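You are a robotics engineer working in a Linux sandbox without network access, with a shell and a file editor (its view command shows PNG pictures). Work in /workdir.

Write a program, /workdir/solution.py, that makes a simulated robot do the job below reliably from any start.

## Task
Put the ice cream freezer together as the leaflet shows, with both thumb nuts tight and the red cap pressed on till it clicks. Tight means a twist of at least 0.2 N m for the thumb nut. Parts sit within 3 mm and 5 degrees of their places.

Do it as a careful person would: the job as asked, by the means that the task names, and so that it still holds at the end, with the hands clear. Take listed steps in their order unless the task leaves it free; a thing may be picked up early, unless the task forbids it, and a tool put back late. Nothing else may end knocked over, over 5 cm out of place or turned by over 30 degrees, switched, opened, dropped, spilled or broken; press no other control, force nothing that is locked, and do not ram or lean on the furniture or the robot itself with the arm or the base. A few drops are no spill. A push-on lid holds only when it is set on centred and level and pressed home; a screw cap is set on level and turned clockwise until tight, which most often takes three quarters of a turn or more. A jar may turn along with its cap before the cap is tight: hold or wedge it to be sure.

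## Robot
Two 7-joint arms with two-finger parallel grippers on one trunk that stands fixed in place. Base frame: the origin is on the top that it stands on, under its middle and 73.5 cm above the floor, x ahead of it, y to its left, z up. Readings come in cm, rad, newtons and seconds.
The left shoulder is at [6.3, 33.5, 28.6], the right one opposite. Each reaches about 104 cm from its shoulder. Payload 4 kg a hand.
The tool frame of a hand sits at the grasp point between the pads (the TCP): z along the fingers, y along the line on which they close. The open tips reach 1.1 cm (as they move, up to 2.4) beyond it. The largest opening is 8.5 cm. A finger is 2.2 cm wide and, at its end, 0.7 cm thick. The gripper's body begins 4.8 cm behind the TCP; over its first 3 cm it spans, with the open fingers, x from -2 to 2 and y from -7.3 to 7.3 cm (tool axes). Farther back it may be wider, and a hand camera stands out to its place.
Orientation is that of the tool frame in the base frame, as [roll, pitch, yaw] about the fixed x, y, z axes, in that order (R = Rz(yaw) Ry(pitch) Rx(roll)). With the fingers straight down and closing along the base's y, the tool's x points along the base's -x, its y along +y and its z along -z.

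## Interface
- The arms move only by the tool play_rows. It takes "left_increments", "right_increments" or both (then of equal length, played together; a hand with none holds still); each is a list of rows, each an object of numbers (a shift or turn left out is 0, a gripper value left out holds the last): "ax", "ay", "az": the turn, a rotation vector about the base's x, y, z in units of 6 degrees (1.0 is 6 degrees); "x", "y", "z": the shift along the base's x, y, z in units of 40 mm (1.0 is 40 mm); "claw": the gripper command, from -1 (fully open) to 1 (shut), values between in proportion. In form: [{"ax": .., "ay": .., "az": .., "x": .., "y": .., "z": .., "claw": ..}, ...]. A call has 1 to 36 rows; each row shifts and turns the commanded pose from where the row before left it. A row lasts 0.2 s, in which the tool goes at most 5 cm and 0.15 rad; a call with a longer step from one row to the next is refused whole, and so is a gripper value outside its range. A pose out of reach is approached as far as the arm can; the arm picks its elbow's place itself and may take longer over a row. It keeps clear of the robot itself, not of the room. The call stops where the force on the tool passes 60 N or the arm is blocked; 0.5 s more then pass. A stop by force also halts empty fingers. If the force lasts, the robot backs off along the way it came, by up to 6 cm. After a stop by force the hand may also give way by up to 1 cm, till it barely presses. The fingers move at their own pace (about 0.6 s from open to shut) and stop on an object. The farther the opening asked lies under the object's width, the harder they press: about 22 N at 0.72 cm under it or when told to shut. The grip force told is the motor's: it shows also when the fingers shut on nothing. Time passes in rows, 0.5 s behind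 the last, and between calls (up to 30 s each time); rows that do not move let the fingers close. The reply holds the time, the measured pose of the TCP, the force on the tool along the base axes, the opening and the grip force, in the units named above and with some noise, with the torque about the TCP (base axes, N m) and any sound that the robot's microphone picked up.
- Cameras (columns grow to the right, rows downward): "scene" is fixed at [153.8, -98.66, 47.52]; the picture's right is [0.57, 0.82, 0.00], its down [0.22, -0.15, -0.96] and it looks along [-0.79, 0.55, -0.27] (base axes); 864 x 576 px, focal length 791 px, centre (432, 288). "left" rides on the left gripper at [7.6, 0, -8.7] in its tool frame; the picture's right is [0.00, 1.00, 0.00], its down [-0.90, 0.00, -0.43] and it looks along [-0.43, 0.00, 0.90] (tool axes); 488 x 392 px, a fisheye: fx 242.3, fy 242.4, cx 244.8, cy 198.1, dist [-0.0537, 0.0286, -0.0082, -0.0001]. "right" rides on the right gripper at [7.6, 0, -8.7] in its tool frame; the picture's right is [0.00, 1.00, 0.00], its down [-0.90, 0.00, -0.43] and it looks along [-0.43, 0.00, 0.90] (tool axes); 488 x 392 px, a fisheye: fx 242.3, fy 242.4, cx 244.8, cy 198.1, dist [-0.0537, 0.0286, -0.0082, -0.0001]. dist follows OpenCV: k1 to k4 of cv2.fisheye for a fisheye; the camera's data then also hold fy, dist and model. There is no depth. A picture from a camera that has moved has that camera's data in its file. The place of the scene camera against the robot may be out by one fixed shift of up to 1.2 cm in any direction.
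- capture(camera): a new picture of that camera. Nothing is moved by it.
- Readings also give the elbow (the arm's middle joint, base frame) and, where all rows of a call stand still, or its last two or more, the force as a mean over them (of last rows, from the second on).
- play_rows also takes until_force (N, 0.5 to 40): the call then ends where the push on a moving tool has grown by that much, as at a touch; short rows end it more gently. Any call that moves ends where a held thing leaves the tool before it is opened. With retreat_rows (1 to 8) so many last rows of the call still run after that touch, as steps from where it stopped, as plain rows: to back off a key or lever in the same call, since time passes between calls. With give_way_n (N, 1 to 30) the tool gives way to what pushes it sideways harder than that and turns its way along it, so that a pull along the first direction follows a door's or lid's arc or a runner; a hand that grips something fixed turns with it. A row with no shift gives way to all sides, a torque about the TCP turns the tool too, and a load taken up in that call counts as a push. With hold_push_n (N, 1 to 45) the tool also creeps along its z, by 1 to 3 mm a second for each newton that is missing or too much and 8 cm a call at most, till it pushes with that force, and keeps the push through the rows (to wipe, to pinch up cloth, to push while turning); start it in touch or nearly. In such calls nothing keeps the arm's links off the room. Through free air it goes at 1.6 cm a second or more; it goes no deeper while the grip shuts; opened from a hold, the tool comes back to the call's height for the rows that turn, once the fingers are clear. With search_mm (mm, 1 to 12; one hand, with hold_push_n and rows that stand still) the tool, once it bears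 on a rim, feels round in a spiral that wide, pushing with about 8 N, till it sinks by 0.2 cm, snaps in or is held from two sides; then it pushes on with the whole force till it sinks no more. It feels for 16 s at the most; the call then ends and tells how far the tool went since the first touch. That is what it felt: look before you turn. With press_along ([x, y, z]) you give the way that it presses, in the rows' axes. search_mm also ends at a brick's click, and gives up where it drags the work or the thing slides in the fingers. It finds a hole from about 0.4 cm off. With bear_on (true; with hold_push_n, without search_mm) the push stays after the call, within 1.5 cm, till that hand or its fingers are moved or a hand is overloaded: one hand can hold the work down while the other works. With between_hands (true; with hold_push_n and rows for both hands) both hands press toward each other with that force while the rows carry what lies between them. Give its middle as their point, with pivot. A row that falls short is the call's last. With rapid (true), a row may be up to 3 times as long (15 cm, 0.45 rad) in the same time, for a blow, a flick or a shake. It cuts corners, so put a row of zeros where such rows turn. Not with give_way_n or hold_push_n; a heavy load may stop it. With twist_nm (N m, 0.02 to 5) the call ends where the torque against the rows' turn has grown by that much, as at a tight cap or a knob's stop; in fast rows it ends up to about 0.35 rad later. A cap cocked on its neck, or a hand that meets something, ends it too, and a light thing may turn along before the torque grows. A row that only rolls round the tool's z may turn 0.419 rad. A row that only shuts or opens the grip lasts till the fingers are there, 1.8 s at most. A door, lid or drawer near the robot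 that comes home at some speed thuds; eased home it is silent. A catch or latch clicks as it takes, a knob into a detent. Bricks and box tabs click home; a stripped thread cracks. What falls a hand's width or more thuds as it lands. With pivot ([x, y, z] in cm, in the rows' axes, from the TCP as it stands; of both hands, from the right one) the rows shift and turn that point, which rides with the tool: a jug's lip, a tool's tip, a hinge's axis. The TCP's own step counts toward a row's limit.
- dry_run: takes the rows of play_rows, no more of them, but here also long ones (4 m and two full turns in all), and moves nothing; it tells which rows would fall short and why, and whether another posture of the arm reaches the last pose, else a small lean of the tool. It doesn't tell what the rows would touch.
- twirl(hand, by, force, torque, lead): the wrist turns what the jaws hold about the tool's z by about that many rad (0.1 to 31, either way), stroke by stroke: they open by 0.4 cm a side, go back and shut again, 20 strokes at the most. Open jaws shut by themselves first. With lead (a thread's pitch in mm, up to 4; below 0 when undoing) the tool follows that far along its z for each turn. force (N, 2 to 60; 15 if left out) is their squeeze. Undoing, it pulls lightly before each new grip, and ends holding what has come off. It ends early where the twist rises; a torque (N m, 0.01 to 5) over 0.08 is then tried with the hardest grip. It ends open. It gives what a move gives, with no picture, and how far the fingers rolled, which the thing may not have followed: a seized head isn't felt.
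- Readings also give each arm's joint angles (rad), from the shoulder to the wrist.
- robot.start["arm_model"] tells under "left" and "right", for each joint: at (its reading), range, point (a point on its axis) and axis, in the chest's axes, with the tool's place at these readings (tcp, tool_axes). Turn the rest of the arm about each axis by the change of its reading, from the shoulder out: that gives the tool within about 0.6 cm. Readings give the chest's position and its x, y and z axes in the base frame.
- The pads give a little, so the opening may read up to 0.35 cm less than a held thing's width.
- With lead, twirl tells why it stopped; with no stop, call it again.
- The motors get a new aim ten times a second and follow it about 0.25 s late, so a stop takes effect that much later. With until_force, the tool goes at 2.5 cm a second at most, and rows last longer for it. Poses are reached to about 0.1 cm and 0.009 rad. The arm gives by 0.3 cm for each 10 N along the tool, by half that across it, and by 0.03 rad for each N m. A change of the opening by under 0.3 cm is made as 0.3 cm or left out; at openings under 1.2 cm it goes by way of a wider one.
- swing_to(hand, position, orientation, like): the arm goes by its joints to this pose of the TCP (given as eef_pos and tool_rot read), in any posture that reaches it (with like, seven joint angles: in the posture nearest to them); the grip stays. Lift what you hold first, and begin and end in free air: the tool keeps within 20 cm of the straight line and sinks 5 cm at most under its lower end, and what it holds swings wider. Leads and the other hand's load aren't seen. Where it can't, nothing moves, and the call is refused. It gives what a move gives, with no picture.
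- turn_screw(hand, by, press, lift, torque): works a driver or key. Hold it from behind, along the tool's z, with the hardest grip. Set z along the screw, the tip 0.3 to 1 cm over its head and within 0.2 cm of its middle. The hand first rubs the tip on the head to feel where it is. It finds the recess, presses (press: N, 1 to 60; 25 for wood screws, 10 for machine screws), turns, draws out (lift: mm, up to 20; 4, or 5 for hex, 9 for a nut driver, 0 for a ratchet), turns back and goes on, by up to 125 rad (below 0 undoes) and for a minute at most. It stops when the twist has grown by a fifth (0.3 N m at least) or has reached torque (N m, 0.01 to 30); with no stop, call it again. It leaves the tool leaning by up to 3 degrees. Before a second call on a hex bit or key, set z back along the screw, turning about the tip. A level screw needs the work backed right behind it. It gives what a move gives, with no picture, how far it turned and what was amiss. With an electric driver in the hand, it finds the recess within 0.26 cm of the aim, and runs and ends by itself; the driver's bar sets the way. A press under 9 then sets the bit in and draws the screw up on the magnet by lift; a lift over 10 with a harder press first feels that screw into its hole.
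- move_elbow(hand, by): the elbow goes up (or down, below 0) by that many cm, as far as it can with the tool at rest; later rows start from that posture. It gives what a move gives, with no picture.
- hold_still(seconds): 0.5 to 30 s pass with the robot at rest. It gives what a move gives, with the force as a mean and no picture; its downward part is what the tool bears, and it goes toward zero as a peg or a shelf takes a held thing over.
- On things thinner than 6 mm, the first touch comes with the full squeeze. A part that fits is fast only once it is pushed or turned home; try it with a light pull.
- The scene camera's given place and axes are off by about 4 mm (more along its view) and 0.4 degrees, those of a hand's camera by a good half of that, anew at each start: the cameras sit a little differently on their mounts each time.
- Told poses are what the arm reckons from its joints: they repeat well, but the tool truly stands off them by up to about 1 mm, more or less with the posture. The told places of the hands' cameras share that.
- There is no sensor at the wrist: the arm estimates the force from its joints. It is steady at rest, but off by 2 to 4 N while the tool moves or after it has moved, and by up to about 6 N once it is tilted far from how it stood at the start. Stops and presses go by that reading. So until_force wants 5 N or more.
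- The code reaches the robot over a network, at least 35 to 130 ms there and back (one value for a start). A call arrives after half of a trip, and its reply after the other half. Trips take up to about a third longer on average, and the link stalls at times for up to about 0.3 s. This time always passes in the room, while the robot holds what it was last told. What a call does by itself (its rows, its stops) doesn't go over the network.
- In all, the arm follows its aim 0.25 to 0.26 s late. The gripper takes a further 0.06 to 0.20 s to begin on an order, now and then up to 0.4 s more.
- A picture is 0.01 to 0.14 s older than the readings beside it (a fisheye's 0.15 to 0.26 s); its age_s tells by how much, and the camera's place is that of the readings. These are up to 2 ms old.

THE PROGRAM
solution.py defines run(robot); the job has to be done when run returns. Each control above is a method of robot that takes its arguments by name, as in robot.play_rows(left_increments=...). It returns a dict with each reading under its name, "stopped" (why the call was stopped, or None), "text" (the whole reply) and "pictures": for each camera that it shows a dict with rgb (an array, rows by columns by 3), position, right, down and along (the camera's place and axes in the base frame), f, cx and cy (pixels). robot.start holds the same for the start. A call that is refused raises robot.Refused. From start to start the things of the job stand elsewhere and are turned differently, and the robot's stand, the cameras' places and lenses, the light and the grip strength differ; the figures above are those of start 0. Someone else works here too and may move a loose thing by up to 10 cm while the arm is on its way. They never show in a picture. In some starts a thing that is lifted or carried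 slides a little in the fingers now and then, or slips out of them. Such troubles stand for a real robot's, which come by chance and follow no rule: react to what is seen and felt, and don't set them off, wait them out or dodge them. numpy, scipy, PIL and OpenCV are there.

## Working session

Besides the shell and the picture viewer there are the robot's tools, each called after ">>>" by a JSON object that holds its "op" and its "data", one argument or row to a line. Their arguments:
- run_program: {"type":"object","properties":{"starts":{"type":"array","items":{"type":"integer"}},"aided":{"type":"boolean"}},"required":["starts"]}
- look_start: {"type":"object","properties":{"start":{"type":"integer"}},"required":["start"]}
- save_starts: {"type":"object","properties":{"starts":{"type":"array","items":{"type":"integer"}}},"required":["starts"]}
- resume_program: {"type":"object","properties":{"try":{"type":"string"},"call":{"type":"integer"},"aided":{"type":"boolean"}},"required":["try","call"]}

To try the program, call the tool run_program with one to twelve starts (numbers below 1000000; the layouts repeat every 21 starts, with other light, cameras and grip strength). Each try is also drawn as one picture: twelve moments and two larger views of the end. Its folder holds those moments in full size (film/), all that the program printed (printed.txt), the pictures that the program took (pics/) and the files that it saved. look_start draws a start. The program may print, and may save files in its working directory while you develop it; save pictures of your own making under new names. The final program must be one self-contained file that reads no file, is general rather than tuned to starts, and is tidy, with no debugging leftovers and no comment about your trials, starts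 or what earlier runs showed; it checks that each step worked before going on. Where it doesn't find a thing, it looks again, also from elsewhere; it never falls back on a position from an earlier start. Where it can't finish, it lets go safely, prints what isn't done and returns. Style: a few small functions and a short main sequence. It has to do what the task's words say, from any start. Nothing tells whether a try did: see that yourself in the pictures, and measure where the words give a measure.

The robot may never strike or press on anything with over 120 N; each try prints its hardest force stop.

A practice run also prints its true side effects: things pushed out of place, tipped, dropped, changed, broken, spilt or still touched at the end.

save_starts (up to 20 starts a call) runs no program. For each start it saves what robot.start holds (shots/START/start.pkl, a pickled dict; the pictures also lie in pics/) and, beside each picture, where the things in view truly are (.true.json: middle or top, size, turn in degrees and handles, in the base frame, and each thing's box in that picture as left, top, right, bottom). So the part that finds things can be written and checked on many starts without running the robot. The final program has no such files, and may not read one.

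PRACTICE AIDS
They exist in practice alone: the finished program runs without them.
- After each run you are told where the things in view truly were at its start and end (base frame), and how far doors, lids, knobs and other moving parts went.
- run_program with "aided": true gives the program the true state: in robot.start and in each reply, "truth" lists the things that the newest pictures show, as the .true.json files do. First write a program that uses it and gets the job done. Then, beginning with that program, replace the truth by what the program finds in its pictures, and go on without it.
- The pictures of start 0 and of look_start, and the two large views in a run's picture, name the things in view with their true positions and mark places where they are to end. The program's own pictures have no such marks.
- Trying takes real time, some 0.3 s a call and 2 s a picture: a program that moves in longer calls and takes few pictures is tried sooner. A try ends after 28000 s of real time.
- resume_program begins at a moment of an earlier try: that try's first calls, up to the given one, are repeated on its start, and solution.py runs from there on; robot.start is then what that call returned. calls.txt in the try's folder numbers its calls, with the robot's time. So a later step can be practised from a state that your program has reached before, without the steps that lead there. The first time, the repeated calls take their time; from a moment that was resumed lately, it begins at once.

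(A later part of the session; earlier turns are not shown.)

View /workdir/tmp/a.png

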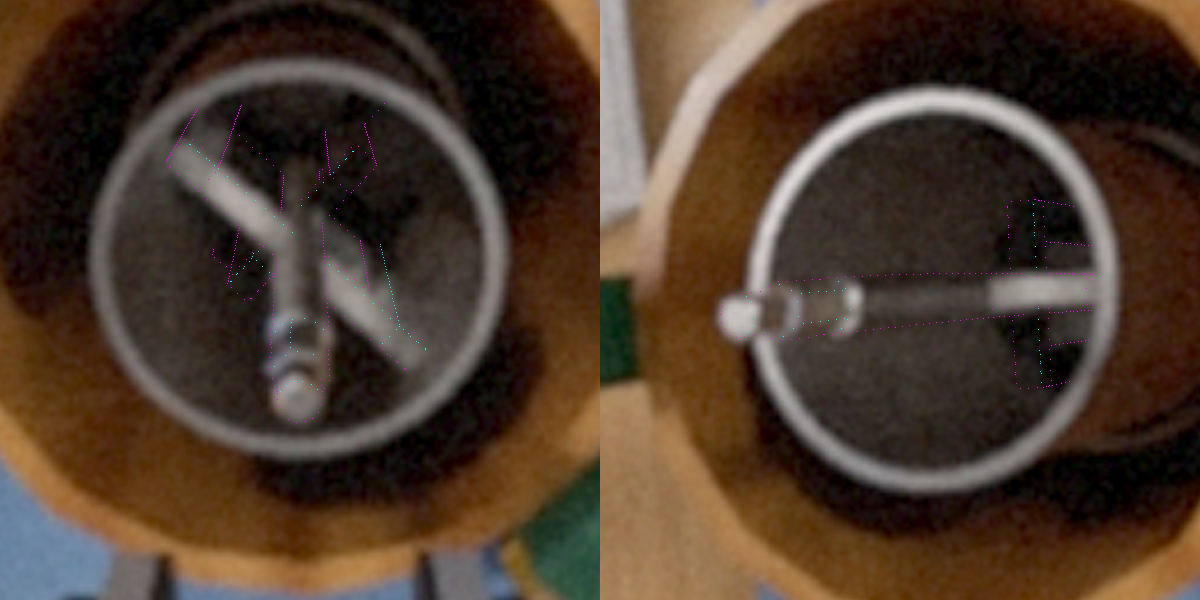

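```bash
cd /workdir && wc -l src/*.py && cat src/a_geometry.py src/b_parts.py
```

```text
  259 src/a_geometry.py
  124 src/b_parts.py
  287 src/c_vision.py
  107 src/d_arm.py
  168 src/e_cell.py
  124 src/f_scout.py
  144 src/g_hand.py
  185 src/h_job.py
 1398 total
"""Assemble the ice cream freezer with the right arm and its hand camera.

Every part is found by its colours, measured by fitting its edges in several
pictures, stood upright if need be, and lowered into place by sight and touch.
Lengths are in cm, angles in rad, and poses are 4 x 4 matrices in the base frame.
"""
from copy import copy
from functools import cached_property, lru_cache
from itertools import islice, product

import cv2
import numpy as np
from scipy.linalg import block_diag
from scipy.spatial.transform import Rotation

X, Y, Z = np.eye(3)


class Trouble(Exception):
    """A step did not go as planned; the text says how."""


class Failure(Exception):
    """The job cannot be finished; the text says why."""


# ---------------------------------------------------------------- geometry

def unit(v):
    v = np.asarray(v, float)
    return v / np.maximum(np.linalg.norm(v, axis=-1, keepdims=True), 1e-12)


def pose(place=(0, 0, 0), axes=np.eye(3)):
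    """One pose or a stack of poses from places and rotation matrices."""
    place = np.asarray(place, float)
    T = np.zeros(np.broadcast_shapes(place.shape[:-1], axes.shape[:-2]) + (4, 4))
    T[..., :3, :3], T[..., :3, 3], T[..., 3, 3] = axes, place, 1
    return T


def turn(vector):
    """The pose that turns about the origin by a rotation vector."""
    return pose(axes=Rotation.from_rotvec(vector.reshape(-1, 3)).as_matrix().reshape(vector.shape + (3,)))


def nudge(step):
    """The pose for a shift and a rotation vector, given as six numbers."""
    return pose(step[..., :3]) @ turn(step[..., 3:])


def step_of(T):
    return np.concatenate([T[..., :3, 3], Rotation.from_matrix(T[..., :3, :3]).as_rotvec()], -1)


def step_change(T):
    """The matrix that carries a small nudge from the frame T into the frame that T is given in."""
    axes = T[:3, :3]
    return np.block([[axes, np.cross(T[:3, 3], axes, axis=0)], [np.zeros((3, 3)), axes]])


def inverse(T):
    return np.linalg.inv(T)


def apply(T, points):
    return points @ T[..., :3, :3].swapaxes(-1, -2) + T[..., None, :3, 3]


def tilt_of(T):
    return np.arccos(np.clip(T[..., 2, 2], -1, 1))


def yaw_of(T):
    return np.arctan2(T[..., 1, 0], T[..., 0, 0])


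def level(T):
    """The pose turned upright by the shortest way."""
    axis = unit(np.cross(T[:3, 2], Z) + 1e-9 * T[:3, 0])
    return pose(T[:3, 3], (turn(axis * tilt_of(T)) @ T)[:3, :3])


def line(start, end, count):
    """Poses along the straight way from one pose to another."""
    share = np.linspace(0, 1, count)[:, None]
    axes = (turn(share * step_of(end @ inverse(start))[3:]) @ start)[:, :3, :3]
    return pose(start[:3, 3] + share * (end - start)[:3, 3], axes)


def around(count, start=0.0):
    return start + 2 * np.pi * np.arange(count) / count


def spread_out(points, count):
    """An order of points in which each of the first ones lies as far as can be from those before it."""
    first, gaps = [], np.full(len(points), np.inf)
    for _ in range(count):
        first.append(gaps.argmax())
        gaps = np.minimum(gaps, np.linalg.norm(points - points[first[-1]], axis=1))
    return np.concatenate([first, np.flatnonzero(gaps)])


# ---------------------------------------------------------------- shapes

SAMPLES = 150
SIDES = np.array([(np.sqrt(1 - z * z) * np.cos(2.4 * k), np.sqrt(1 - z * z) * np.sin(2.4 * k), z)
                  for k, z in enumerate(np.linspace(-0.997, 0.997, 300))])


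class Hull:
    """A convex body of one colour, spanned by level rings of corners."""

    def __init__(self, colour, rings):
        rings = np.array(rings, float)
        ends = np.broadcast_to(rings[[0, -1]].mean(1, keepdims=True), (2,) + rings.shape[1:])
        self.colour, self.grid = colour, np.concatenate([ends[:1], rings, ends[1:]])
        self.beside = np.roll(self.grid, -1, 1)
        self.normals = unit(np.cross(self.beside[1:] - self.grid[:-1], self.grid[1:] - self.beside[:-1]))
        planes = np.dstack([self.normals, -(self.normals * self.grid[1:]).sum(2)]).reshape(-1, 4)
        self.planes = np.unique(planes.round(5), axis=0)

    def distance(self, points):
        return (points @ self.planes[:, :3].T + self.planes[:, 3]).max(-1)

    def crossing(self, starts, ways):
        """Where rays enter and leave the body; they miss it if they leave first."""
        slope = ways @ self.planes[:, :3].T + 1e-9
        at = -(starts @ self.planes[:, :3].T + self.planes[:, 3]) / slope
        return np.where(slope < 0, at, 0).max(1), np.where(slope > 0, at, np.inf).min(1)

    def edges(self, facing=1):
        """Each edge's two ends and the normals of its two faces; a bore's walls face inward."""
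        normals = self.normals.copy()
        normals[1:-1] *= facing
        rims = self.grid[1:-1], self.beside[1:-1], normals[:-1], normals[1:]
        ribs = self.grid[1:-2], self.grid[2:-1], np.roll(normals, 1, 1)[1:-1], normals[1:-1]
        return np.concatenate([np.stack(kind, 2).reshape(-1, 4, 3) for kind in (rims, ribs)])

    def scatter(self, density, rng):
        """Points strewn evenly over the surface, and their normals."""
        a, b, c, d = self.grid[:-1], self.beside[:-1], self.beside[1:], self.grid[1:]
        corners = np.concatenate([np.stack(three, 2).reshape(-1, 3, 3) for three in ((a, b, c), (a, c, d))])
        area = np.linalg.norm(np.cross(*(corners[:, 1:] - corners[:, :1]).swapaxes(0, 1)), axis=1).cumsum() / 2
        chosen = np.searchsorted(area, np.arange(0.5, area[-1] * density) / density)
        points = np.einsum("nk,nkd->nd", rng.dirichlet([1, 1, 1], len(chosen)), corners[chosen])
        return points, np.tile(self.normals.reshape(-1, 3), (2, 1))[chosen]


def lathe(colour, profile, sides=32, x=0.0, start=0.0):
    """A round or many-sided hull from (radius, height) pairs."""
    return Hull(colour, [[(x + r * np.cos(a), r * np.sin(a), z) for a in around(sides, start)] for r, z in profile])


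def rod(colour, radius, bottom, top, **options):
    return lathe(colour, [(radius, bottom), (radius, top)], **options)


def box(colour, xs, ys, zs, lean=(0, 0)):
    """A box between pairs of bounds; lean shifts its top."""
    (x0, x1), (y0, y1) = sorted(xs), sorted(ys)
    ring = np.array([(x0, y0, 0), (x1, y0, 0), (x1, y1, 0), (x0, y1, 0)])
    return Hull(colour, [ring + (0, 0, zs[0]), ring + (*lean, zs[1])])


class Body:
    """Convex solids, each given as a Hull or as a pair of a Hull and its bore."""

    def __init__(self, *solids):
        self.solids = [solid if isinstance(solid, tuple) else (solid, None) for solid in solids]
        self.corners = np.concatenate([hull.grid[1:-1].reshape(-1, 3) for hull, _ in self.solids])
        self.middle = (self.corners.min(0) + self.corners.max(0)) / 2
        self.radius = np.linalg.norm(self.corners - self.middle, axis=1).max()

    def distance(self, points):
        """How far points lie outside the material, at least; below zero inside it."""
        return np.min([np.maximum(hull.distance(points), -bore.distance(points)) if bore else hull.distance(points)
                       for hull, bore in self.solids], axis=0)

    def hides(self, points, eye):
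        """Which points the body hides from an eye."""
        hidden = np.zeros(len(points), bool)
        for hull, bore in self.solids:
            enter, leave = hull.crossing(points, eye - points)
            hit = enter < np.minimum(leave, 1)
            if bore:
                free_from, free_to = bore.crossing(points, eye - points)
                hit &= (free_from > enter + 1e-4) | (free_to < np.minimum(leave, 1) - 1e-4)
            hidden |= hit
        return hidden


class Shape(Body):
    """A body with points along its edges and on its surface, to be matched with pictures."""

    def __init__(self, main_colour, *solids):
        super().__init__(*solids)
        self.main_colour = main_colour
        self._trace_edges(spacing=np.clip(self.radius / 35, 0.1, 0.6))
        self._cover_surface(density=np.clip(150 / self.radius ** 2, 0.3, 30))
        self.cloud = np.concatenate([self.skin, self.edge[self.sharp]])

    def _trace_edges(self, spacing):
        edges = np.concatenate([body.edges(facing) for hull, bore in self.solids
                                for body, facing in ((hull, 1), (bore, -1)) if body])
        counts = np.ceil(np.linalg.norm(edges[:, 1] - edges[:, 0], axis=1) / spacing).astype(int)
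        share = np.concatenate([(np.arange(n) + 0.5) / n for n in counts])[:, None]
        start, end, left, right = np.repeat(edges, counts, axis=0).swapaxes(0, 1)
        points = start + share * (end - start)
        bare = self.distance(points + 0.04 * unit(left + right)) > 0
        self.edge, self.tangent = points[bare], unit(end - start)[bare]
        self.faces = np.stack([left, right])[:, bare]
        self.sharp = (left * right).sum(1)[bare] < 0.8

    def _cover_surface(self, density):
        rng, rows = np.random.default_rng(0), []
        for hull, bore in self.solids:
            for body, facing in ((hull, 1), (bore, -1)) if bore else ((hull, 1),):
                points, normals = body.scatter(density, rng)
                rows.append(np.column_stack([points, facing * normals, np.full(len(points), body.colour)]))
        rows = rng.permutation(np.concatenate(rows))
        outside, inside = (self.distance(rows[:, :3] + side * rows[:, 3:6]) for side in (0.02, -0.02))
        rows = rows[(outside > 0) & (inside < 0)]
        rows = rows[spread_out(rows[:, :6] * [1, 1, 1, *[0.3] * 3], SAMPLES)]
        self.skin, self.normal, self.colour = rows[:, :3], rows[:, 3:6], rows[:, 6].astype(int)
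        self.area = len(rows) / density

    def near(self, point, radius):
        """The same shape with only its edges near a point."""
        part, kept = copy(self), np.linalg.norm(self.edge - point, axis=1) < radius
        part.edge, part.tangent, part.faces, part.sharp = self.edge[kept], self.tangent[kept], self.faces[:, kept], self.sharp[kept]
        return part

    @cached_property
    def seen(self):
        """How much of each of the first surface points shows toward each of the SIDES."""
        points, normals = self.skin[:SAMPLES], self.normal[:SAMPLES]
        return np.array([(normals * unit(eye - points)).sum(1).clip(0) * ~self.hides(points + 0.02 * normals, eye)
                         for eye in self.middle + (20 + self.radius) * SIDES])


class Thing:
    """A shape with a name and a pose; the pose is None while it has not been found."""

    def __init__(self, name, shape, place=None):
        self.name, self.shape, self.pose = name, shape, place

    @property
    def centre(self):
        return self.pose[:3] @ np.append(self.shape.middle, 1)

    def hides(self, points, eye):
        local = apply(inverse(self.pose), np.vstack([points, eye]))
        aside = np.cross(unit(local[:-1] - local[-1]), self.shape.middle - local[-1])
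        hidden = np.linalg.norm(aside, axis=1) < self.shape.radius
        hidden[hidden] = self.shape.hides(local[:-1][hidden], local[-1])
        return hidden


# ---------------------------------------------------------------- the parts and the robot

BLUE, WOOD, PINE, GREEN, RED, BRASS, CREAM, STEEL, WHITE, BROWN, BLACK = range(11)
BOTH = (1, -1)
BOARD_TOP, STUD_X = 1.2, 9.9
HEXAGON = {"sides": 6, "start": np.pi / 2}


def paddle(half, top, across=False):
    """One open frame of the dasher, with its foot."""
    bars = [((-3.7, 3.7), (0, 0.8)), ((-half, half), (top - 0.63, top))]
    bars += [((side * half, side * (half - 0.96)), (0, top)) for side in BOTH]
    return [box(WHITE, *((span, (-0.34, 0.34))[::-1 if across else 1]), heights) for span, heights in bars]


BOARD = Shape(BLUE, box(BLUE, (-36, 36), (-16.5, 16.5), (0, BOARD_TOP)))
TUB = Shape(PINE, (lathe(WOOD, [(7.6, 0), (8.6, 13.04)], 16), lathe(PINE, [(6.8, 1.4), (7.67, 13.04)], 16)),
            *[box(GREEN, (side * 8.48, side * 11.32), (-1.41, 1.41), (10.95, 15.1)) for side in BOTH],
            *[rod(STEEL, 0.41, 15.1, 17.52, sides=16, x=side * STUD_X) for side in BOTH])
CAN = Shape(STEEL, (rod(STEEL, 4.3, 0, 12.24), rod(BLACK, 3.98, 0.4, 12.24)))
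DASHER = Shape(WHITE, *paddle(3.7, 10), *paddle(2.39, 7, across=True), rod(STEEL, 0.53, 0, 15.62, sides=16),
               rod(STEEL, 0.51, 15.62, 17.12, **HEXAGON), rod(STEEL, 0.36, 17.12, 18.16, sides=16))
LID = Shape(CREAM, (rod(CREAM, 4.77, 0, 1.12), rod(CREAM, 4.4, 0, 0.8)),
            (rod(CREAM, 1.36, 1.12, 2.3), rod(BLACK, 0.58, 1.12, 2.3)))
BRIDGE = Shape(GREEN, (rod(GREEN, 1.57, 1.0, 2.17), rod(BLACK, 0.58, 1.0, 2.17)),
               *[(box(GREEN, (0, side * 11.28), (-1.58, 1.58), (0, 1.0)), rod(BLACK, 0.44, 0, 1.0, x=side * STUD_X))
                 for side in BOTH])
NUT = Shape(BRASS, *[(rod(BRASS, radius, *heights), rod(BLACK, 0.385, *heights))
                     for radius, heights in ((0.82, (0, 0.52)), (1.39, (0.52, 1.47)))])
CRANK = Shape(GREEN, (rod(GREEN, 1.26, 0, 1.6, **HEXAGON), rod(BLACK, 0.52, 0, 1.6, **HEXAGON)),
              box(GREEN, (1.0, 7.1), (-0.64, 0.64), (0, 0.62)),
              lathe(BROWN, [(0.54, 0.62), (0.97, 2.8), (1.16, 4.2), (1.08, 5.1), (0.69, 5.66)], 24, x=6.2))
CAP = Shape(RED, (lathe(RED, [(0.95, 0), (0.99, 1.37), (0.59, 1.8)]), rod(RED, 0.38, 0, 1.0)))

TABLE = np.array([(-15, -45, 0), (102, 2, 0)])
LEAFLET_SIDE = Body(box(WHITE, (35, 115), (-1, 45), (0, 28), lean=(0, 10)))
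MAST = Shape(BLACK, box(BLACK, (-11, 8), (-4.5, 4.5), (0, 12)), box(BLACK, (-2.5, 2), (-2, 2), (10, 70), lean=(-11, 0)))
PEDESTAL = Shape(WHITE, rod(WHITE, 4.8, 0, 22, sides=16), rod(WHITE, 6.5, 22, 34, sides=16))
CAMERA = np.array([7.6, 0, -8.7])
FULL_OPENING = 8.5
DOWN = turn(np.pi * Y)


def tip_reach(opening):
    """How far the finger tips stand beyond the TCP; they swing on an arc."""
    return min(np.sqrt(5.715 ** 2 - (opening / 2 - 0.49) ** 2) - 3.2, 2.44)


@lru_cache(None)
def gripper_body(opening):
    """The fingers and the palm in the tool frame."""
    inner, tip = opening / 2, tip_reach(opening)
    finger = [(1.1, (inner, inner + 0.7), (tip - 3.75, tip)), (1.1, (inner + 0.7, inner + 1.25), (tip - 4.4, tip - 0.6)),
              (1.9, (inner, max(inner + 3.3, 6.3)), (-10, tip - 4))]
    return Body(*[box(BLACK, (-half, half), side * np.array(ys), zs) for half, ys, zs in finger for side in BOTH],
                box(BLACK, (-2, 2), (-4.2, 4.2), (-10, -4.8)))


@lru_cache(None)
def hand_body(opening):
    """The gripper with its camera and the wrist behind it."""
    return Body(*gripper_body(opening).solids, box(BLACK, (-5.6, 9.7), (-2, 2), (-12, -8.3)),
                box(BLACK, (3.5, 8.5), (-4.5, 4.5), (-17.5, -12)),
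                rod(WHITE, 4.0, -17, -10, sides=8), rod(WHITE, 5.2, -36, -17, sides=8))


def pinch(width, height, bite, yaws, cost=0, x=0, asides=(0,)):
    """The grasps of one place on a part, from all sides: the tool's pose on the part, the width and a cost for each.

    The finger tips pass the place by the bite, or by less at a higher cost.
    """
    yaw, aside, lean, less = np.transpose(list(product(yaws, asides, around(24), (0, 0.3, 0.6))))[..., None]
    tools = pose((x, 0, height)) @ turn(yaw * Z) @ pose(aside * Y) @ turn(lean * Y) @ DOWN @ pose((bite - less - tip_reach(width)) * Z)
    return tools, np.full(len(tools), width), cost + 4 * less[:, 0]


class Part(Thing):
    """A loose part. It is seated on a spot of a part or the tub, at a height over the tub's foot.

    One that slides down the dasher's shaft on its way there follows the shaft's tip down to a height over its seat.
    """

    def __init__(self, name, shape, spot, height, yaws, *pinches, guide=None):
        super().__init__(name, shape)
        self.stages = ([guide] if guide else []) + [(spot, 0.0)]
        self.spot, self.height, self.yaws, self.mounted = spot, height, yaws, False
        self.grasps, self.widths, self.costs = map(np.concatenate, zip(*pinches))

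    def seats(self, tub):
        """The poses in which it is in its place."""
        return pose(self.spot.place + (tub.pose[2, 3] + self.height) * Z) @ turn((yaw_of(tub.pose) + self.yaws)[:, None] * Z)


class Spot:
    """A point on a thing, with the edges round it by which it is measured."""

    def __init__(self, thing, point, radius):
        self.thing, self.point, self.edges = thing, np.array([*point, 1]), thing.shape.near(point, radius)

    @property
    def place(self):
        return self.thing.pose[:3] @ self.point * (X + Y)


def freezer():
    """The tub, and its parts in the leaflet's order."""
    tub, any_way, lengthwise, makeshift = Thing("tub", TUB), around(24), around(2), 3
    middle = Spot(tub, (0, 0, 13), 20)
    can = Part("can", CAN, middle, 1.4, any_way, pinch(0.4, 11, 1.4, around(12), asides=(4.15, -4.15)))
    mouth = Spot(can, (0, 0, 12), 5)
    dasher = Part("dasher", DASHER, mouth, 1.8, lengthwise, pinch(1.08, 13.2, 1.3, around(24)))
    tip = Spot(dasher, (0, 0, 17), 2.5)
    lid = Part("lid", LID, mouth, 12.8, any_way, pinch(2.75, 1.8, 0.45, around(24)),
               pinch(0.37, 0.4, 0.15, around(12), makeshift, asides=(4.58, -4.58)), guide=(tip, 2.2))
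    bridge = Part("bridge", BRIDGE, middle, 15.2, lengthwise, pinch(3.2, 0.6, 0.3, lengthwise),
                  pinch(3.04, 1.65, 0.45, around(12), makeshift), guide=(tip, 3.0))
    nuts = [Part(f"{name} thumb nut", NUT, Spot(tub, (side * STUD_X, 0, 17), 4), 16.9, any_way, pinch(2.65, 1, 0.6, around(24)))
            for name, side in zip(("first", "second"), BOTH)]
    crank = Part("crank", CRANK, tip, 17.4, lengthwise, pinch(2.52, 0.95, 0.6, lengthwise),
                 pinch(2.18, 1.2, 0.4, around(6, np.pi / 6), makeshift), pinch(2.2, 4.2, 0.7, around(12), makeshift, x=6.2))
    cap = Part("red cap", CAP, Spot(crank, (0, 0, 1.6), 2.5), 19.2, any_way, pinch(2.0, 1, 0.55, around(24)))
    return tub, [can, dasher, lid, bridge, *nuts, crank, cap]
```

```bash
cd /workdir && cat src/c_vision.py
```

```text
# ---------------------------------------------------------------- pictures

GOOD_FIT, FAIR_FIT = 0.56, 0.4
SHADES = {  # each colour as it runs from deep shade to glare, in RGB
    BLUE: [(35, 52, 75), (70, 100, 135), (91, 129, 168), (111, 154, 190), (160, 195, 225)],
    WOOD: [(70, 48, 28), (134, 96, 58), (165, 126, 78), (195, 158, 102), (222, 200, 165)],
    PINE: [(12, 3, 1), (50, 18, 4), (100, 52, 13), (141, 88, 35), (190, 135, 75)],
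    GREEN: [(10, 29, 22), (30, 64, 46), (44, 90, 64), (67, 110, 88), (165, 190, 172)],
    RED: [(48, 7, 11), (92, 16, 18), (144, 26, 24), (175, 50, 48), (210, 125, 125)],
    BRASS: [(150, 90, 10), (95, 55, 5), (37, 29, 6), (78, 57, 9), (125, 94, 20), (200, 168, 55), (255, 230, 95),
            (254, 252, 200), (255, 255, 255)],
    CREAM: [(110, 104, 72), (154, 143, 102), (192, 186, 140), (215, 209, 163), (245, 240, 204), (232, 218, 160),
            (205, 190, 130), (160, 143, 90)],
    STEEL: [(33, 41, 52), (50, 62, 78), (75, 84, 95), (110, 110, 112), (205, 205, 208)],
    WHITE: [(85, 85, 85), (120, 120, 120), (152, 152, 150), (185, 186, 185), (235, 235, 233)],
    BROWN: [(26, 10, 7), (52, 23, 12), (89, 44, 23), (123, 68, 45), (165, 118, 98)],
    BLACK: [(2, 2, 2), (8, 8, 7), (16, 17, 16), (30, 31, 29), (60, 60, 57)],
}


@lru_cache(None)
def colour_evidence():
    """For each RGB value (in steps of 8), how much it speaks for each colour against board and table: -1 to 1.

    One more row at the end stands for pixels that tell nothing.
    """
    rgb = 8.0 * np.indices((32, 32, 32)).reshape(3, -1).T + 3.5
    to_tints = np.array([[0.4, 0.4, 0.4], [0.7, 0, -0.7], [0.9, -1.8, 0.9]]).T
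    likeness = np.zeros((len(rgb), len(SHADES)))
    for colour, shades in SHADES.items():
        for shade in np.concatenate([np.linspace(a, b, 5) for a, b in zip(shades, shades[1:])]):
            spread = 5 + 0.06 * shade.mean()
            likeness[:, colour] += (1 + (((rgb - shade) @ to_tints / spread) ** 2).sum(1) / 6) ** -4.5 / spread ** 3
    ground = 2 * likeness[:, [BLUE, WOOD]].sum(1, keepdims=True) - 2 * likeness * np.isin(list(SHADES), (BLUE, WOOD)) + 2e-5
    return np.vstack([(likeness - ground) / (likeness + ground), np.zeros(len(SHADES))]).astype(np.float32)


def camera_pose(picture):
    axes = np.column_stack([picture["right"], picture["down"], picture["along"]])
    return pose(picture["position"], Rotation.from_matrix(axes).as_matrix())


class View:
    """One picture of the hand's fisheye camera. Its riders are the hand and what that held, as they stood."""

    def __init__(self, picture, riders, mount):
        self.told, self.riders, self.mount = camera_pose(picture), riders, mount
        self.focal, self.centre = np.array([picture["f"], picture["fy"]]), np.array([picture["cx"], picture["cy"]])
        self.lens = np.append(picture["dist"][::-1], 1)
        self.image = cv2.GaussianBlur(picture["rgb"].astype(np.float32), (0, 0), 0.7)

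    @property
    def camera(self):
        return self.told @ self.mount

    @property
    def eye(self):
        return self.camera[:3, 3]

    def from_hand(self):
        """The same view in the tool frame."""
        view, hand = copy(self), self.riders[0]
        view.told, view.riders = inverse(hand.pose) @ self.told, [Thing(hand.name, hand.shape, pose())]
        return view

    def pixels(self, local):
        aside = np.maximum(np.hypot(local[..., 0], local[..., 1]), 1e-9)
        angle = np.minimum(np.arctan2(aside, local[..., 2]), 1.4)
        return local[..., :2] * (angle * np.polyval(self.lens, angle ** 2) / aside)[..., None] * self.focal + self.centre

    def project(self, points, T=np.eye(4)):
        """The pixels of points that are given in the frame T."""
        return self.pixels(apply(inverse(self.camera) @ T, points))

    def shows(self, pixels):
        inside = (pixels > 4).all(-1) & (pixels < np.array(self.image.shape[1::-1]) - 5).all(-1)
        return inside & (np.linalg.norm((pixels - self.centre) / self.focal, axis=-1) < 1)

    def silhouette(self, things):
        mask = np.zeros(self.image.shape[:2], np.uint8)
        for thing in things:
            for hull, _ in thing.shape.solids:
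                ends = hull.edges()[:, :2]
                pixels = self.project(np.linspace(ends[:, 0], ends[:, 1], 5).reshape(-1, 3), thing.pose)
                if self.shows(pixels).any():
                    cv2.fillConvexPoly(mask, cv2.convexHull(np.int32(pixels.round())), 1)
        return cv2.dilate(mask, None) > 0

    def colour_codes(self, known):
        """Each pixel's row in colour_evidence, with the hand, the known things and the leaflet's paper blanked out."""
        codes = self.image.astype(int) // 8 @ [1024, 32, 1]
        paper = self.silhouette([Thing("leaflet", LEAFLET_SIDE, pose())]) & (colour_evidence()[codes, WHITE] > -0.5)
        unseen = ~self.shows(np.dstack(np.indices(codes.shape)[::-1])) | self.silhouette([*self.riders, *known])
        return np.where(paper | unseen, -1, codes)

    def nearest_edges(self, pixels, across, reach):
        """How far across from some pixels the picture has its edge, and how clear that is (0 to 1)."""
        steps, along = np.arange(-reach - 1, reach + 1.01, 0.5), across[:, ::-1] * [1, -1]
        strips = [(pixels + side * along)[:, None] + steps[:, None] * across[:, None] for side in (-1, 0, 1)]
        profile = np.mean([cv2.remap(self.image, strip.astype(np.float32), None, cv2.INTER_CUBIC) for strip in strips], 0)
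        slope = np.linalg.norm(profile[:, 2:] - profile[:, :-2], axis=2)
        before, here, after, steps = slope[:, :-2], slope[:, 1:-1], slope[:, 2:], steps[2:-2]
        merit = ((here >= before) & (here > after)) * np.sqrt(here) * np.exp(-(steps / reach) ** 2)
        best = np.arange(len(pixels)), merit.argmax(1)
        offsets = steps[best[1]] + 0.25 * (before - after)[best] / np.minimum((before - 2 * here + after)[best], -1e-6)
        return np.where(merit[best] > 0, offsets, reach), np.clip((here[best] - 3) / 12, 0, 1) * (merit[best] > 0)


def outline(shape, T, view, others):
    """Which edge points of a shape a view shows, and how much each counts: the contour most."""
    eye = apply(inverse(T), view.eye[None])[0]
    left, right = (shape.faces * unit(eye - shape.edge)).sum(2)
    chosen = np.flatnonzero((left * right < 0) | (shape.sharp & (np.minimum(left, right) > 0.15)))
    chosen = chosen[view.shows(view.project(shape.edge[chosen], T))]
    points = shape.edge[chosen] + 0.04 * unit(shape.faces[:, chosen].sum(0))
    hidden = shape.hides(points, eye)
    for other in (*view.riders, *others):
        hidden |= other.hides(apply(T, points), view.eye)
    chosen = chosen[~hidden]
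    return chosen, np.where((left * right)[chosen] < 0, 1, 0.3)


def edge_misfit(shape, T, view, chosen, reach):
    """The picture's edges against the shape's: offsets in pixels, clearness, and their change with a nudge of T."""
    points = shape.edge[chosen]
    pixels = view.project(points, T)
    slopes = np.stack([view.project(points + 0.01 * axis, T) - pixels for axis in np.eye(3)], 1) / 0.01
    across = unit(np.einsum("nk,nkd->nd", shape.tangent[chosen], slopes))[:, ::-1] * [1, -1]
    by_shift = np.einsum("nkd,nd->nk", slopes, across)
    return *view.nearest_edges(pixels, across, reach), np.hstack([by_shift, np.cross(points, by_shift)])


def refine(shape, T, views, others, doubt, reaches=(4, 3, 2, 1.5, 1.5), calibrate=False):
    """Fit a pose to the edges in some views, staying within its doubt.

    Returns the pose and the share of its outline that lies on edges. With calibrate, the camera's mount is fitted too.
    """
    doubts = block_diag(doubt, doubt_of((0.25, 0.25, 0.5), 0.004) * (1 if calibrate else 1e-4))
    stiffness = inverse(doubts @ doubts.T)
    start, share = T, 0.0
    for count, reach in enumerate(reaches):
        if count % 2 == 0:
            outlines = [outline(shape, T, view, others) for view in views]
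        gone = np.append(step_of(inverse(start) @ T), step_of(views[0].mount) * calibrate)
        matrix, pull, matched, total = stiffness.copy(), -stiffness @ gone, 0.0, 20.0
        for view, (chosen, counts) in zip(views, outlines):
            if len(chosen):
                offsets, clearness, slopes = edge_misfit(shape, T, view, chosen, reach)
                slopes = np.hstack([slopes, -slopes @ step_change(inverse(T) @ view.camera)])
                weights = 2 * counts * clearness / (1 + (3 * offsets / reach) ** 2) ** 2
                matrix, pull = matrix + slopes.T * weights @ slopes, pull + slopes.T * weights @ offsets
                matched, total = matched + counts * clearness @ np.exp(-offsets ** 2), total + counts.sum()
        step, share = np.linalg.solve(matrix, pull), matched / total
        T = T @ nudge(step[:6])
        if calibrate:
            views[0].mount[:] = views[0].mount @ nudge(step[6:])
    return T, share


def refit(shape, T, views, others, doubt, tries=20, enough=GOOD_FIT):
    """Like refine, but a fit that is not good enough is tried again from other starts, up to three times its doubt away."""
    best = refine(shape, T, views, others, doubt)
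    for step in np.random.default_rng(0).uniform(-1, 1, (tries, 6)) * np.linspace(1.5, 3, tries)[:, None]:
        if best[1] < enough:
            best = max(best, refine(shape, T @ nudge(doubt @ step), views, others, doubt, (8, 6, 4, 3, 2, 1.5, 1.5)),
                       key=lambda fit: fit[1] - 0.002 * np.sum(np.linalg.solve(doubt, step_of(inverse(T) @ fit[0])) ** 2))
    return best


def doubt_of(shift, spin, frame=np.eye(4)):
    """How unsure a pose is, as a matrix: by some cm along and some rad about the axes of a frame that is given in it."""
    return step_change(frame) * np.maximum([*np.broadcast_to(shift, 3), *np.broadcast_to(spin, 3)], 1e-3)


# ---------------------------------------------------------------- finding a shape in pictures

class Search:
    """Looks for a shape between two corners in some views: by its colours first, then by its edges.

    Between corners that are above the table, it may lie in or on the known things.
    """

    def __init__(self, shape, low, high, views, known, board):
        self.shape, self.low, self.high = shape, np.array(low, float), np.array(high, float)
        self.views, self.known, self.board, self.aloft = views, known, board, self.low[2] > 0
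        self.codes = [view.colour_codes([thing for thing in known if thing.shape is shape or not self.aloft]) for view in views]
        self.rng = np.random.default_rng(len(views))

    def evidence(self, points, poses, colours):
        """For each view, how well its pixels agree with the colours of points, and how near these are."""
        for view, codes in zip(self.views, self.codes):
            local = apply(inverse(view.camera) @ poses, points)
            column, row = np.moveaxis((view.pixels(local) + 0.5).astype(int), -1, 0)
            found = codes[row.clip(0, len(codes) - 1), column.clip(0, codes.shape[1] - 1)]
            yield colour_evidence()[found, colours], 900 / np.einsum("...k,...k", local, local).clip(100)

    def votes(self, points):
        """How many views show the shape's main colour at points, less those that do not."""
        return sum(agreement for agreement, _ in self.evidence(points, pose(), self.shape.main_colour))

    def coverage(self, poses, count=SAMPLES):
        """How much of the pictures the shape at each pose covers: with the right colours less the wrong, and in all."""
        shape, right, whole = self.shape, 0, 1e-6
        centres = apply(poses, shape.middle[None])[:, 0]
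        for view, (agreement, nearness) in zip(self.views, self.evidence(shape.skin[:count], poses, shape.colour[:count])):
            side = (np.einsum("nk,nkd->nd", view.eye - centres, poses[:, :3, :3]) @ SIDES.T).argmax(1)
            sizes = nearness * shape.seen[side, :count]
            right = right + (sizes * np.maximum(agreement, 0.4 * agreement)).mean(1)
            whole = whole + (sizes * (agreement != 0)).mean(1)
        return right - np.linalg.norm(centres - centres.clip(self.low, self.high), axis=1), whole

    def settle(self, poses, aloft):
        """The poses, set down on the board or the table; a share of them may stay aloft."""
        corners = apply(poses, self.shape.corners[::1 + len(self.shape.corners) // 70])
        lift = (ground_height(self.board, corners) - corners[..., 2]).max(-1)
        return pose(np.where(self.rng.random(lift.shape) < aloft + self.aloft, lift.clip(0), lift)[..., None] * Z) @ poses

    def seeds(self, tumbled):
        """Poses strewn over the places that show the shape's main colour."""
        shape, rng, count = self.shape, self.rng, 3000 if tumbled else 1500
        points = rng.uniform(self.low, self.high, (int(np.clip(30 * np.prod(self.high - self.low) / shape.area, 1e4, 1e5)), 3))
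        odds = self.votes(points).clip(0.03, 3) ** 4
        spots = rng.choice(points, count, p=odds / odds.sum())
        turns = pose(axes=Rotation.random(count, rng).as_matrix()) if tumbled else turn(rng.uniform(0, 7, (count, 1)) * Z)
        poses = pose(spots) @ turns @ pose(-rng.choice(shape.skin[shape.colour == shape.main_colour], count))
        return self.settle(poses, 0.3 * tumbled)

    def shaken(self, poses, scale, tumbled):
        """Each pose changed at random about the shape's middle."""
        shape, size = self.shape, poses.shape[:-2] + (6,)
        steps = self.rng.normal(size=size) * self.rng.random(size) ** 2 * scale * [*[shape.radius ** 0.7] * 3, tumbled, tumbled, 1]
        return self.settle(poses @ pose(shape.middle) @ nudge(steps) @ pose(-shape.middle), 0.4 * tumbled)

    def improve(self, poses, scale, tumbled):
        """For each pose, the best of some random changes to it, and its merit."""
        changed = self.shaken(np.repeat(poses[:, None], 24, 1), scale, tumbled)
        changed[:, 0] = poses
        merits = self.coverage(changed.reshape(-1, 4, 4))[0].reshape(-1, 24)
        return changed[np.arange(len(poses)), merits.argmax(1)], merits.max(1)

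    def candidates(self, tumbled):
        """Some unlike poses that agree well with the colours, either upright or any way up."""
        poses = self.seeds(tumbled)
        merits = self.coverage(poses, SAMPLES // 3)[0]
        for keep, scale in zip((60, 60, 40, 30, 24, 24, 24, 20, 20, 20), np.geomspace(0.9, 0.12, 10)):
            poses, merits = self.improve(poses[np.argsort(-merits)[:keep]], scale, tumbled)
        poses = poses[np.argsort(-merits)[:20 if tumbled else 10]]
        return poses[spread_out(apply(poses, self.shape.radius * np.array([0 * Z, Z])).reshape(-1, 6), 6)[:6 if tumbled else 4]]

    def fit(self, T, loose):
        """A pose fitted to the edges, after its quality (0 to 1), which also weighs its colours."""
        radius = self.shape.radius
        doubt = doubt_of(0.3 * radius ** 0.5 * np.array([1, 1, loose]), 0.3 * np.array([loose, loose, 1]))
        T, share = refine(self.shape, T, self.views, self.known, doubt, np.geomspace(3.5 + 0.6 * min(radius, 20), 1.5, 6))
        right, whole = self.coverage(T[None])
        return share * np.clip(0.5 + right[0] / whole[0], 0, 1) * (1 - 0.02 * tilt_of(T)), T

    def best(self, loose, patience):
        """The likeliest pose after its quality; a poor one is shaken and fitted again. What is loose may lie any way up."""
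        shape, poses = self.shape, self.candidates(False)
        if loose:
            tumbled = self.candidates(True)
            poses = np.concatenate([poses, tumbled, tumbled @ pose(shape.middle) @ turn(np.pi * X) @ pose(-shape.middle)])
        fits = [self.fit(T, loose) for T in poses]
        for _ in range(patience):
            fits.sort(key=lambda fit: -fit[0])
            if fits[0][0] < GOOD_FIT:
                fits.append(self.fit(self.shaken(fits[int(4 * self.rng.random() ** 2)][1], 3 / shape.radius ** 0.85, loose), loose))
        return max(fits, key=lambda fit: fit[0])


def find_board(views, known):
    """The pose of the board, from its blue as seen from above, and how well it fits."""
    grid = np.dstack(np.meshgrid(*(np.arange(low, high, 0.5) for low, high in TABLE.T[:2]), BOARD_TOP))
    blue = cv2.morphologyEx(np.uint8(Search(BOARD, *TABLE, views, known, None).votes(grid) > 0.5), cv2.MORPH_OPEN, np.ones((5, 5)))
    centre, size, angle = cv2.minAreaRect(np.float32(grid[blue > 0, :2]))
    T = pose([*centre, 0]) @ turn(np.radians(angle + 90 * (size[0] < size[1])) * Z)
    return refine(BOARD, T, views, known, doubt_of(X + Y, 0.1 * Z), np.geomspace(14, 2, 8))


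def ground_height(board, points):
    """The height of the board or the bare table under points."""
    if board.pose is None:
        return 0 * points[..., 2]
    return BOARD_TOP * (np.abs(apply(inverse(board.pose), points))[..., :2] < BOARD.corners.max(0)[:2]).all(-1)
```

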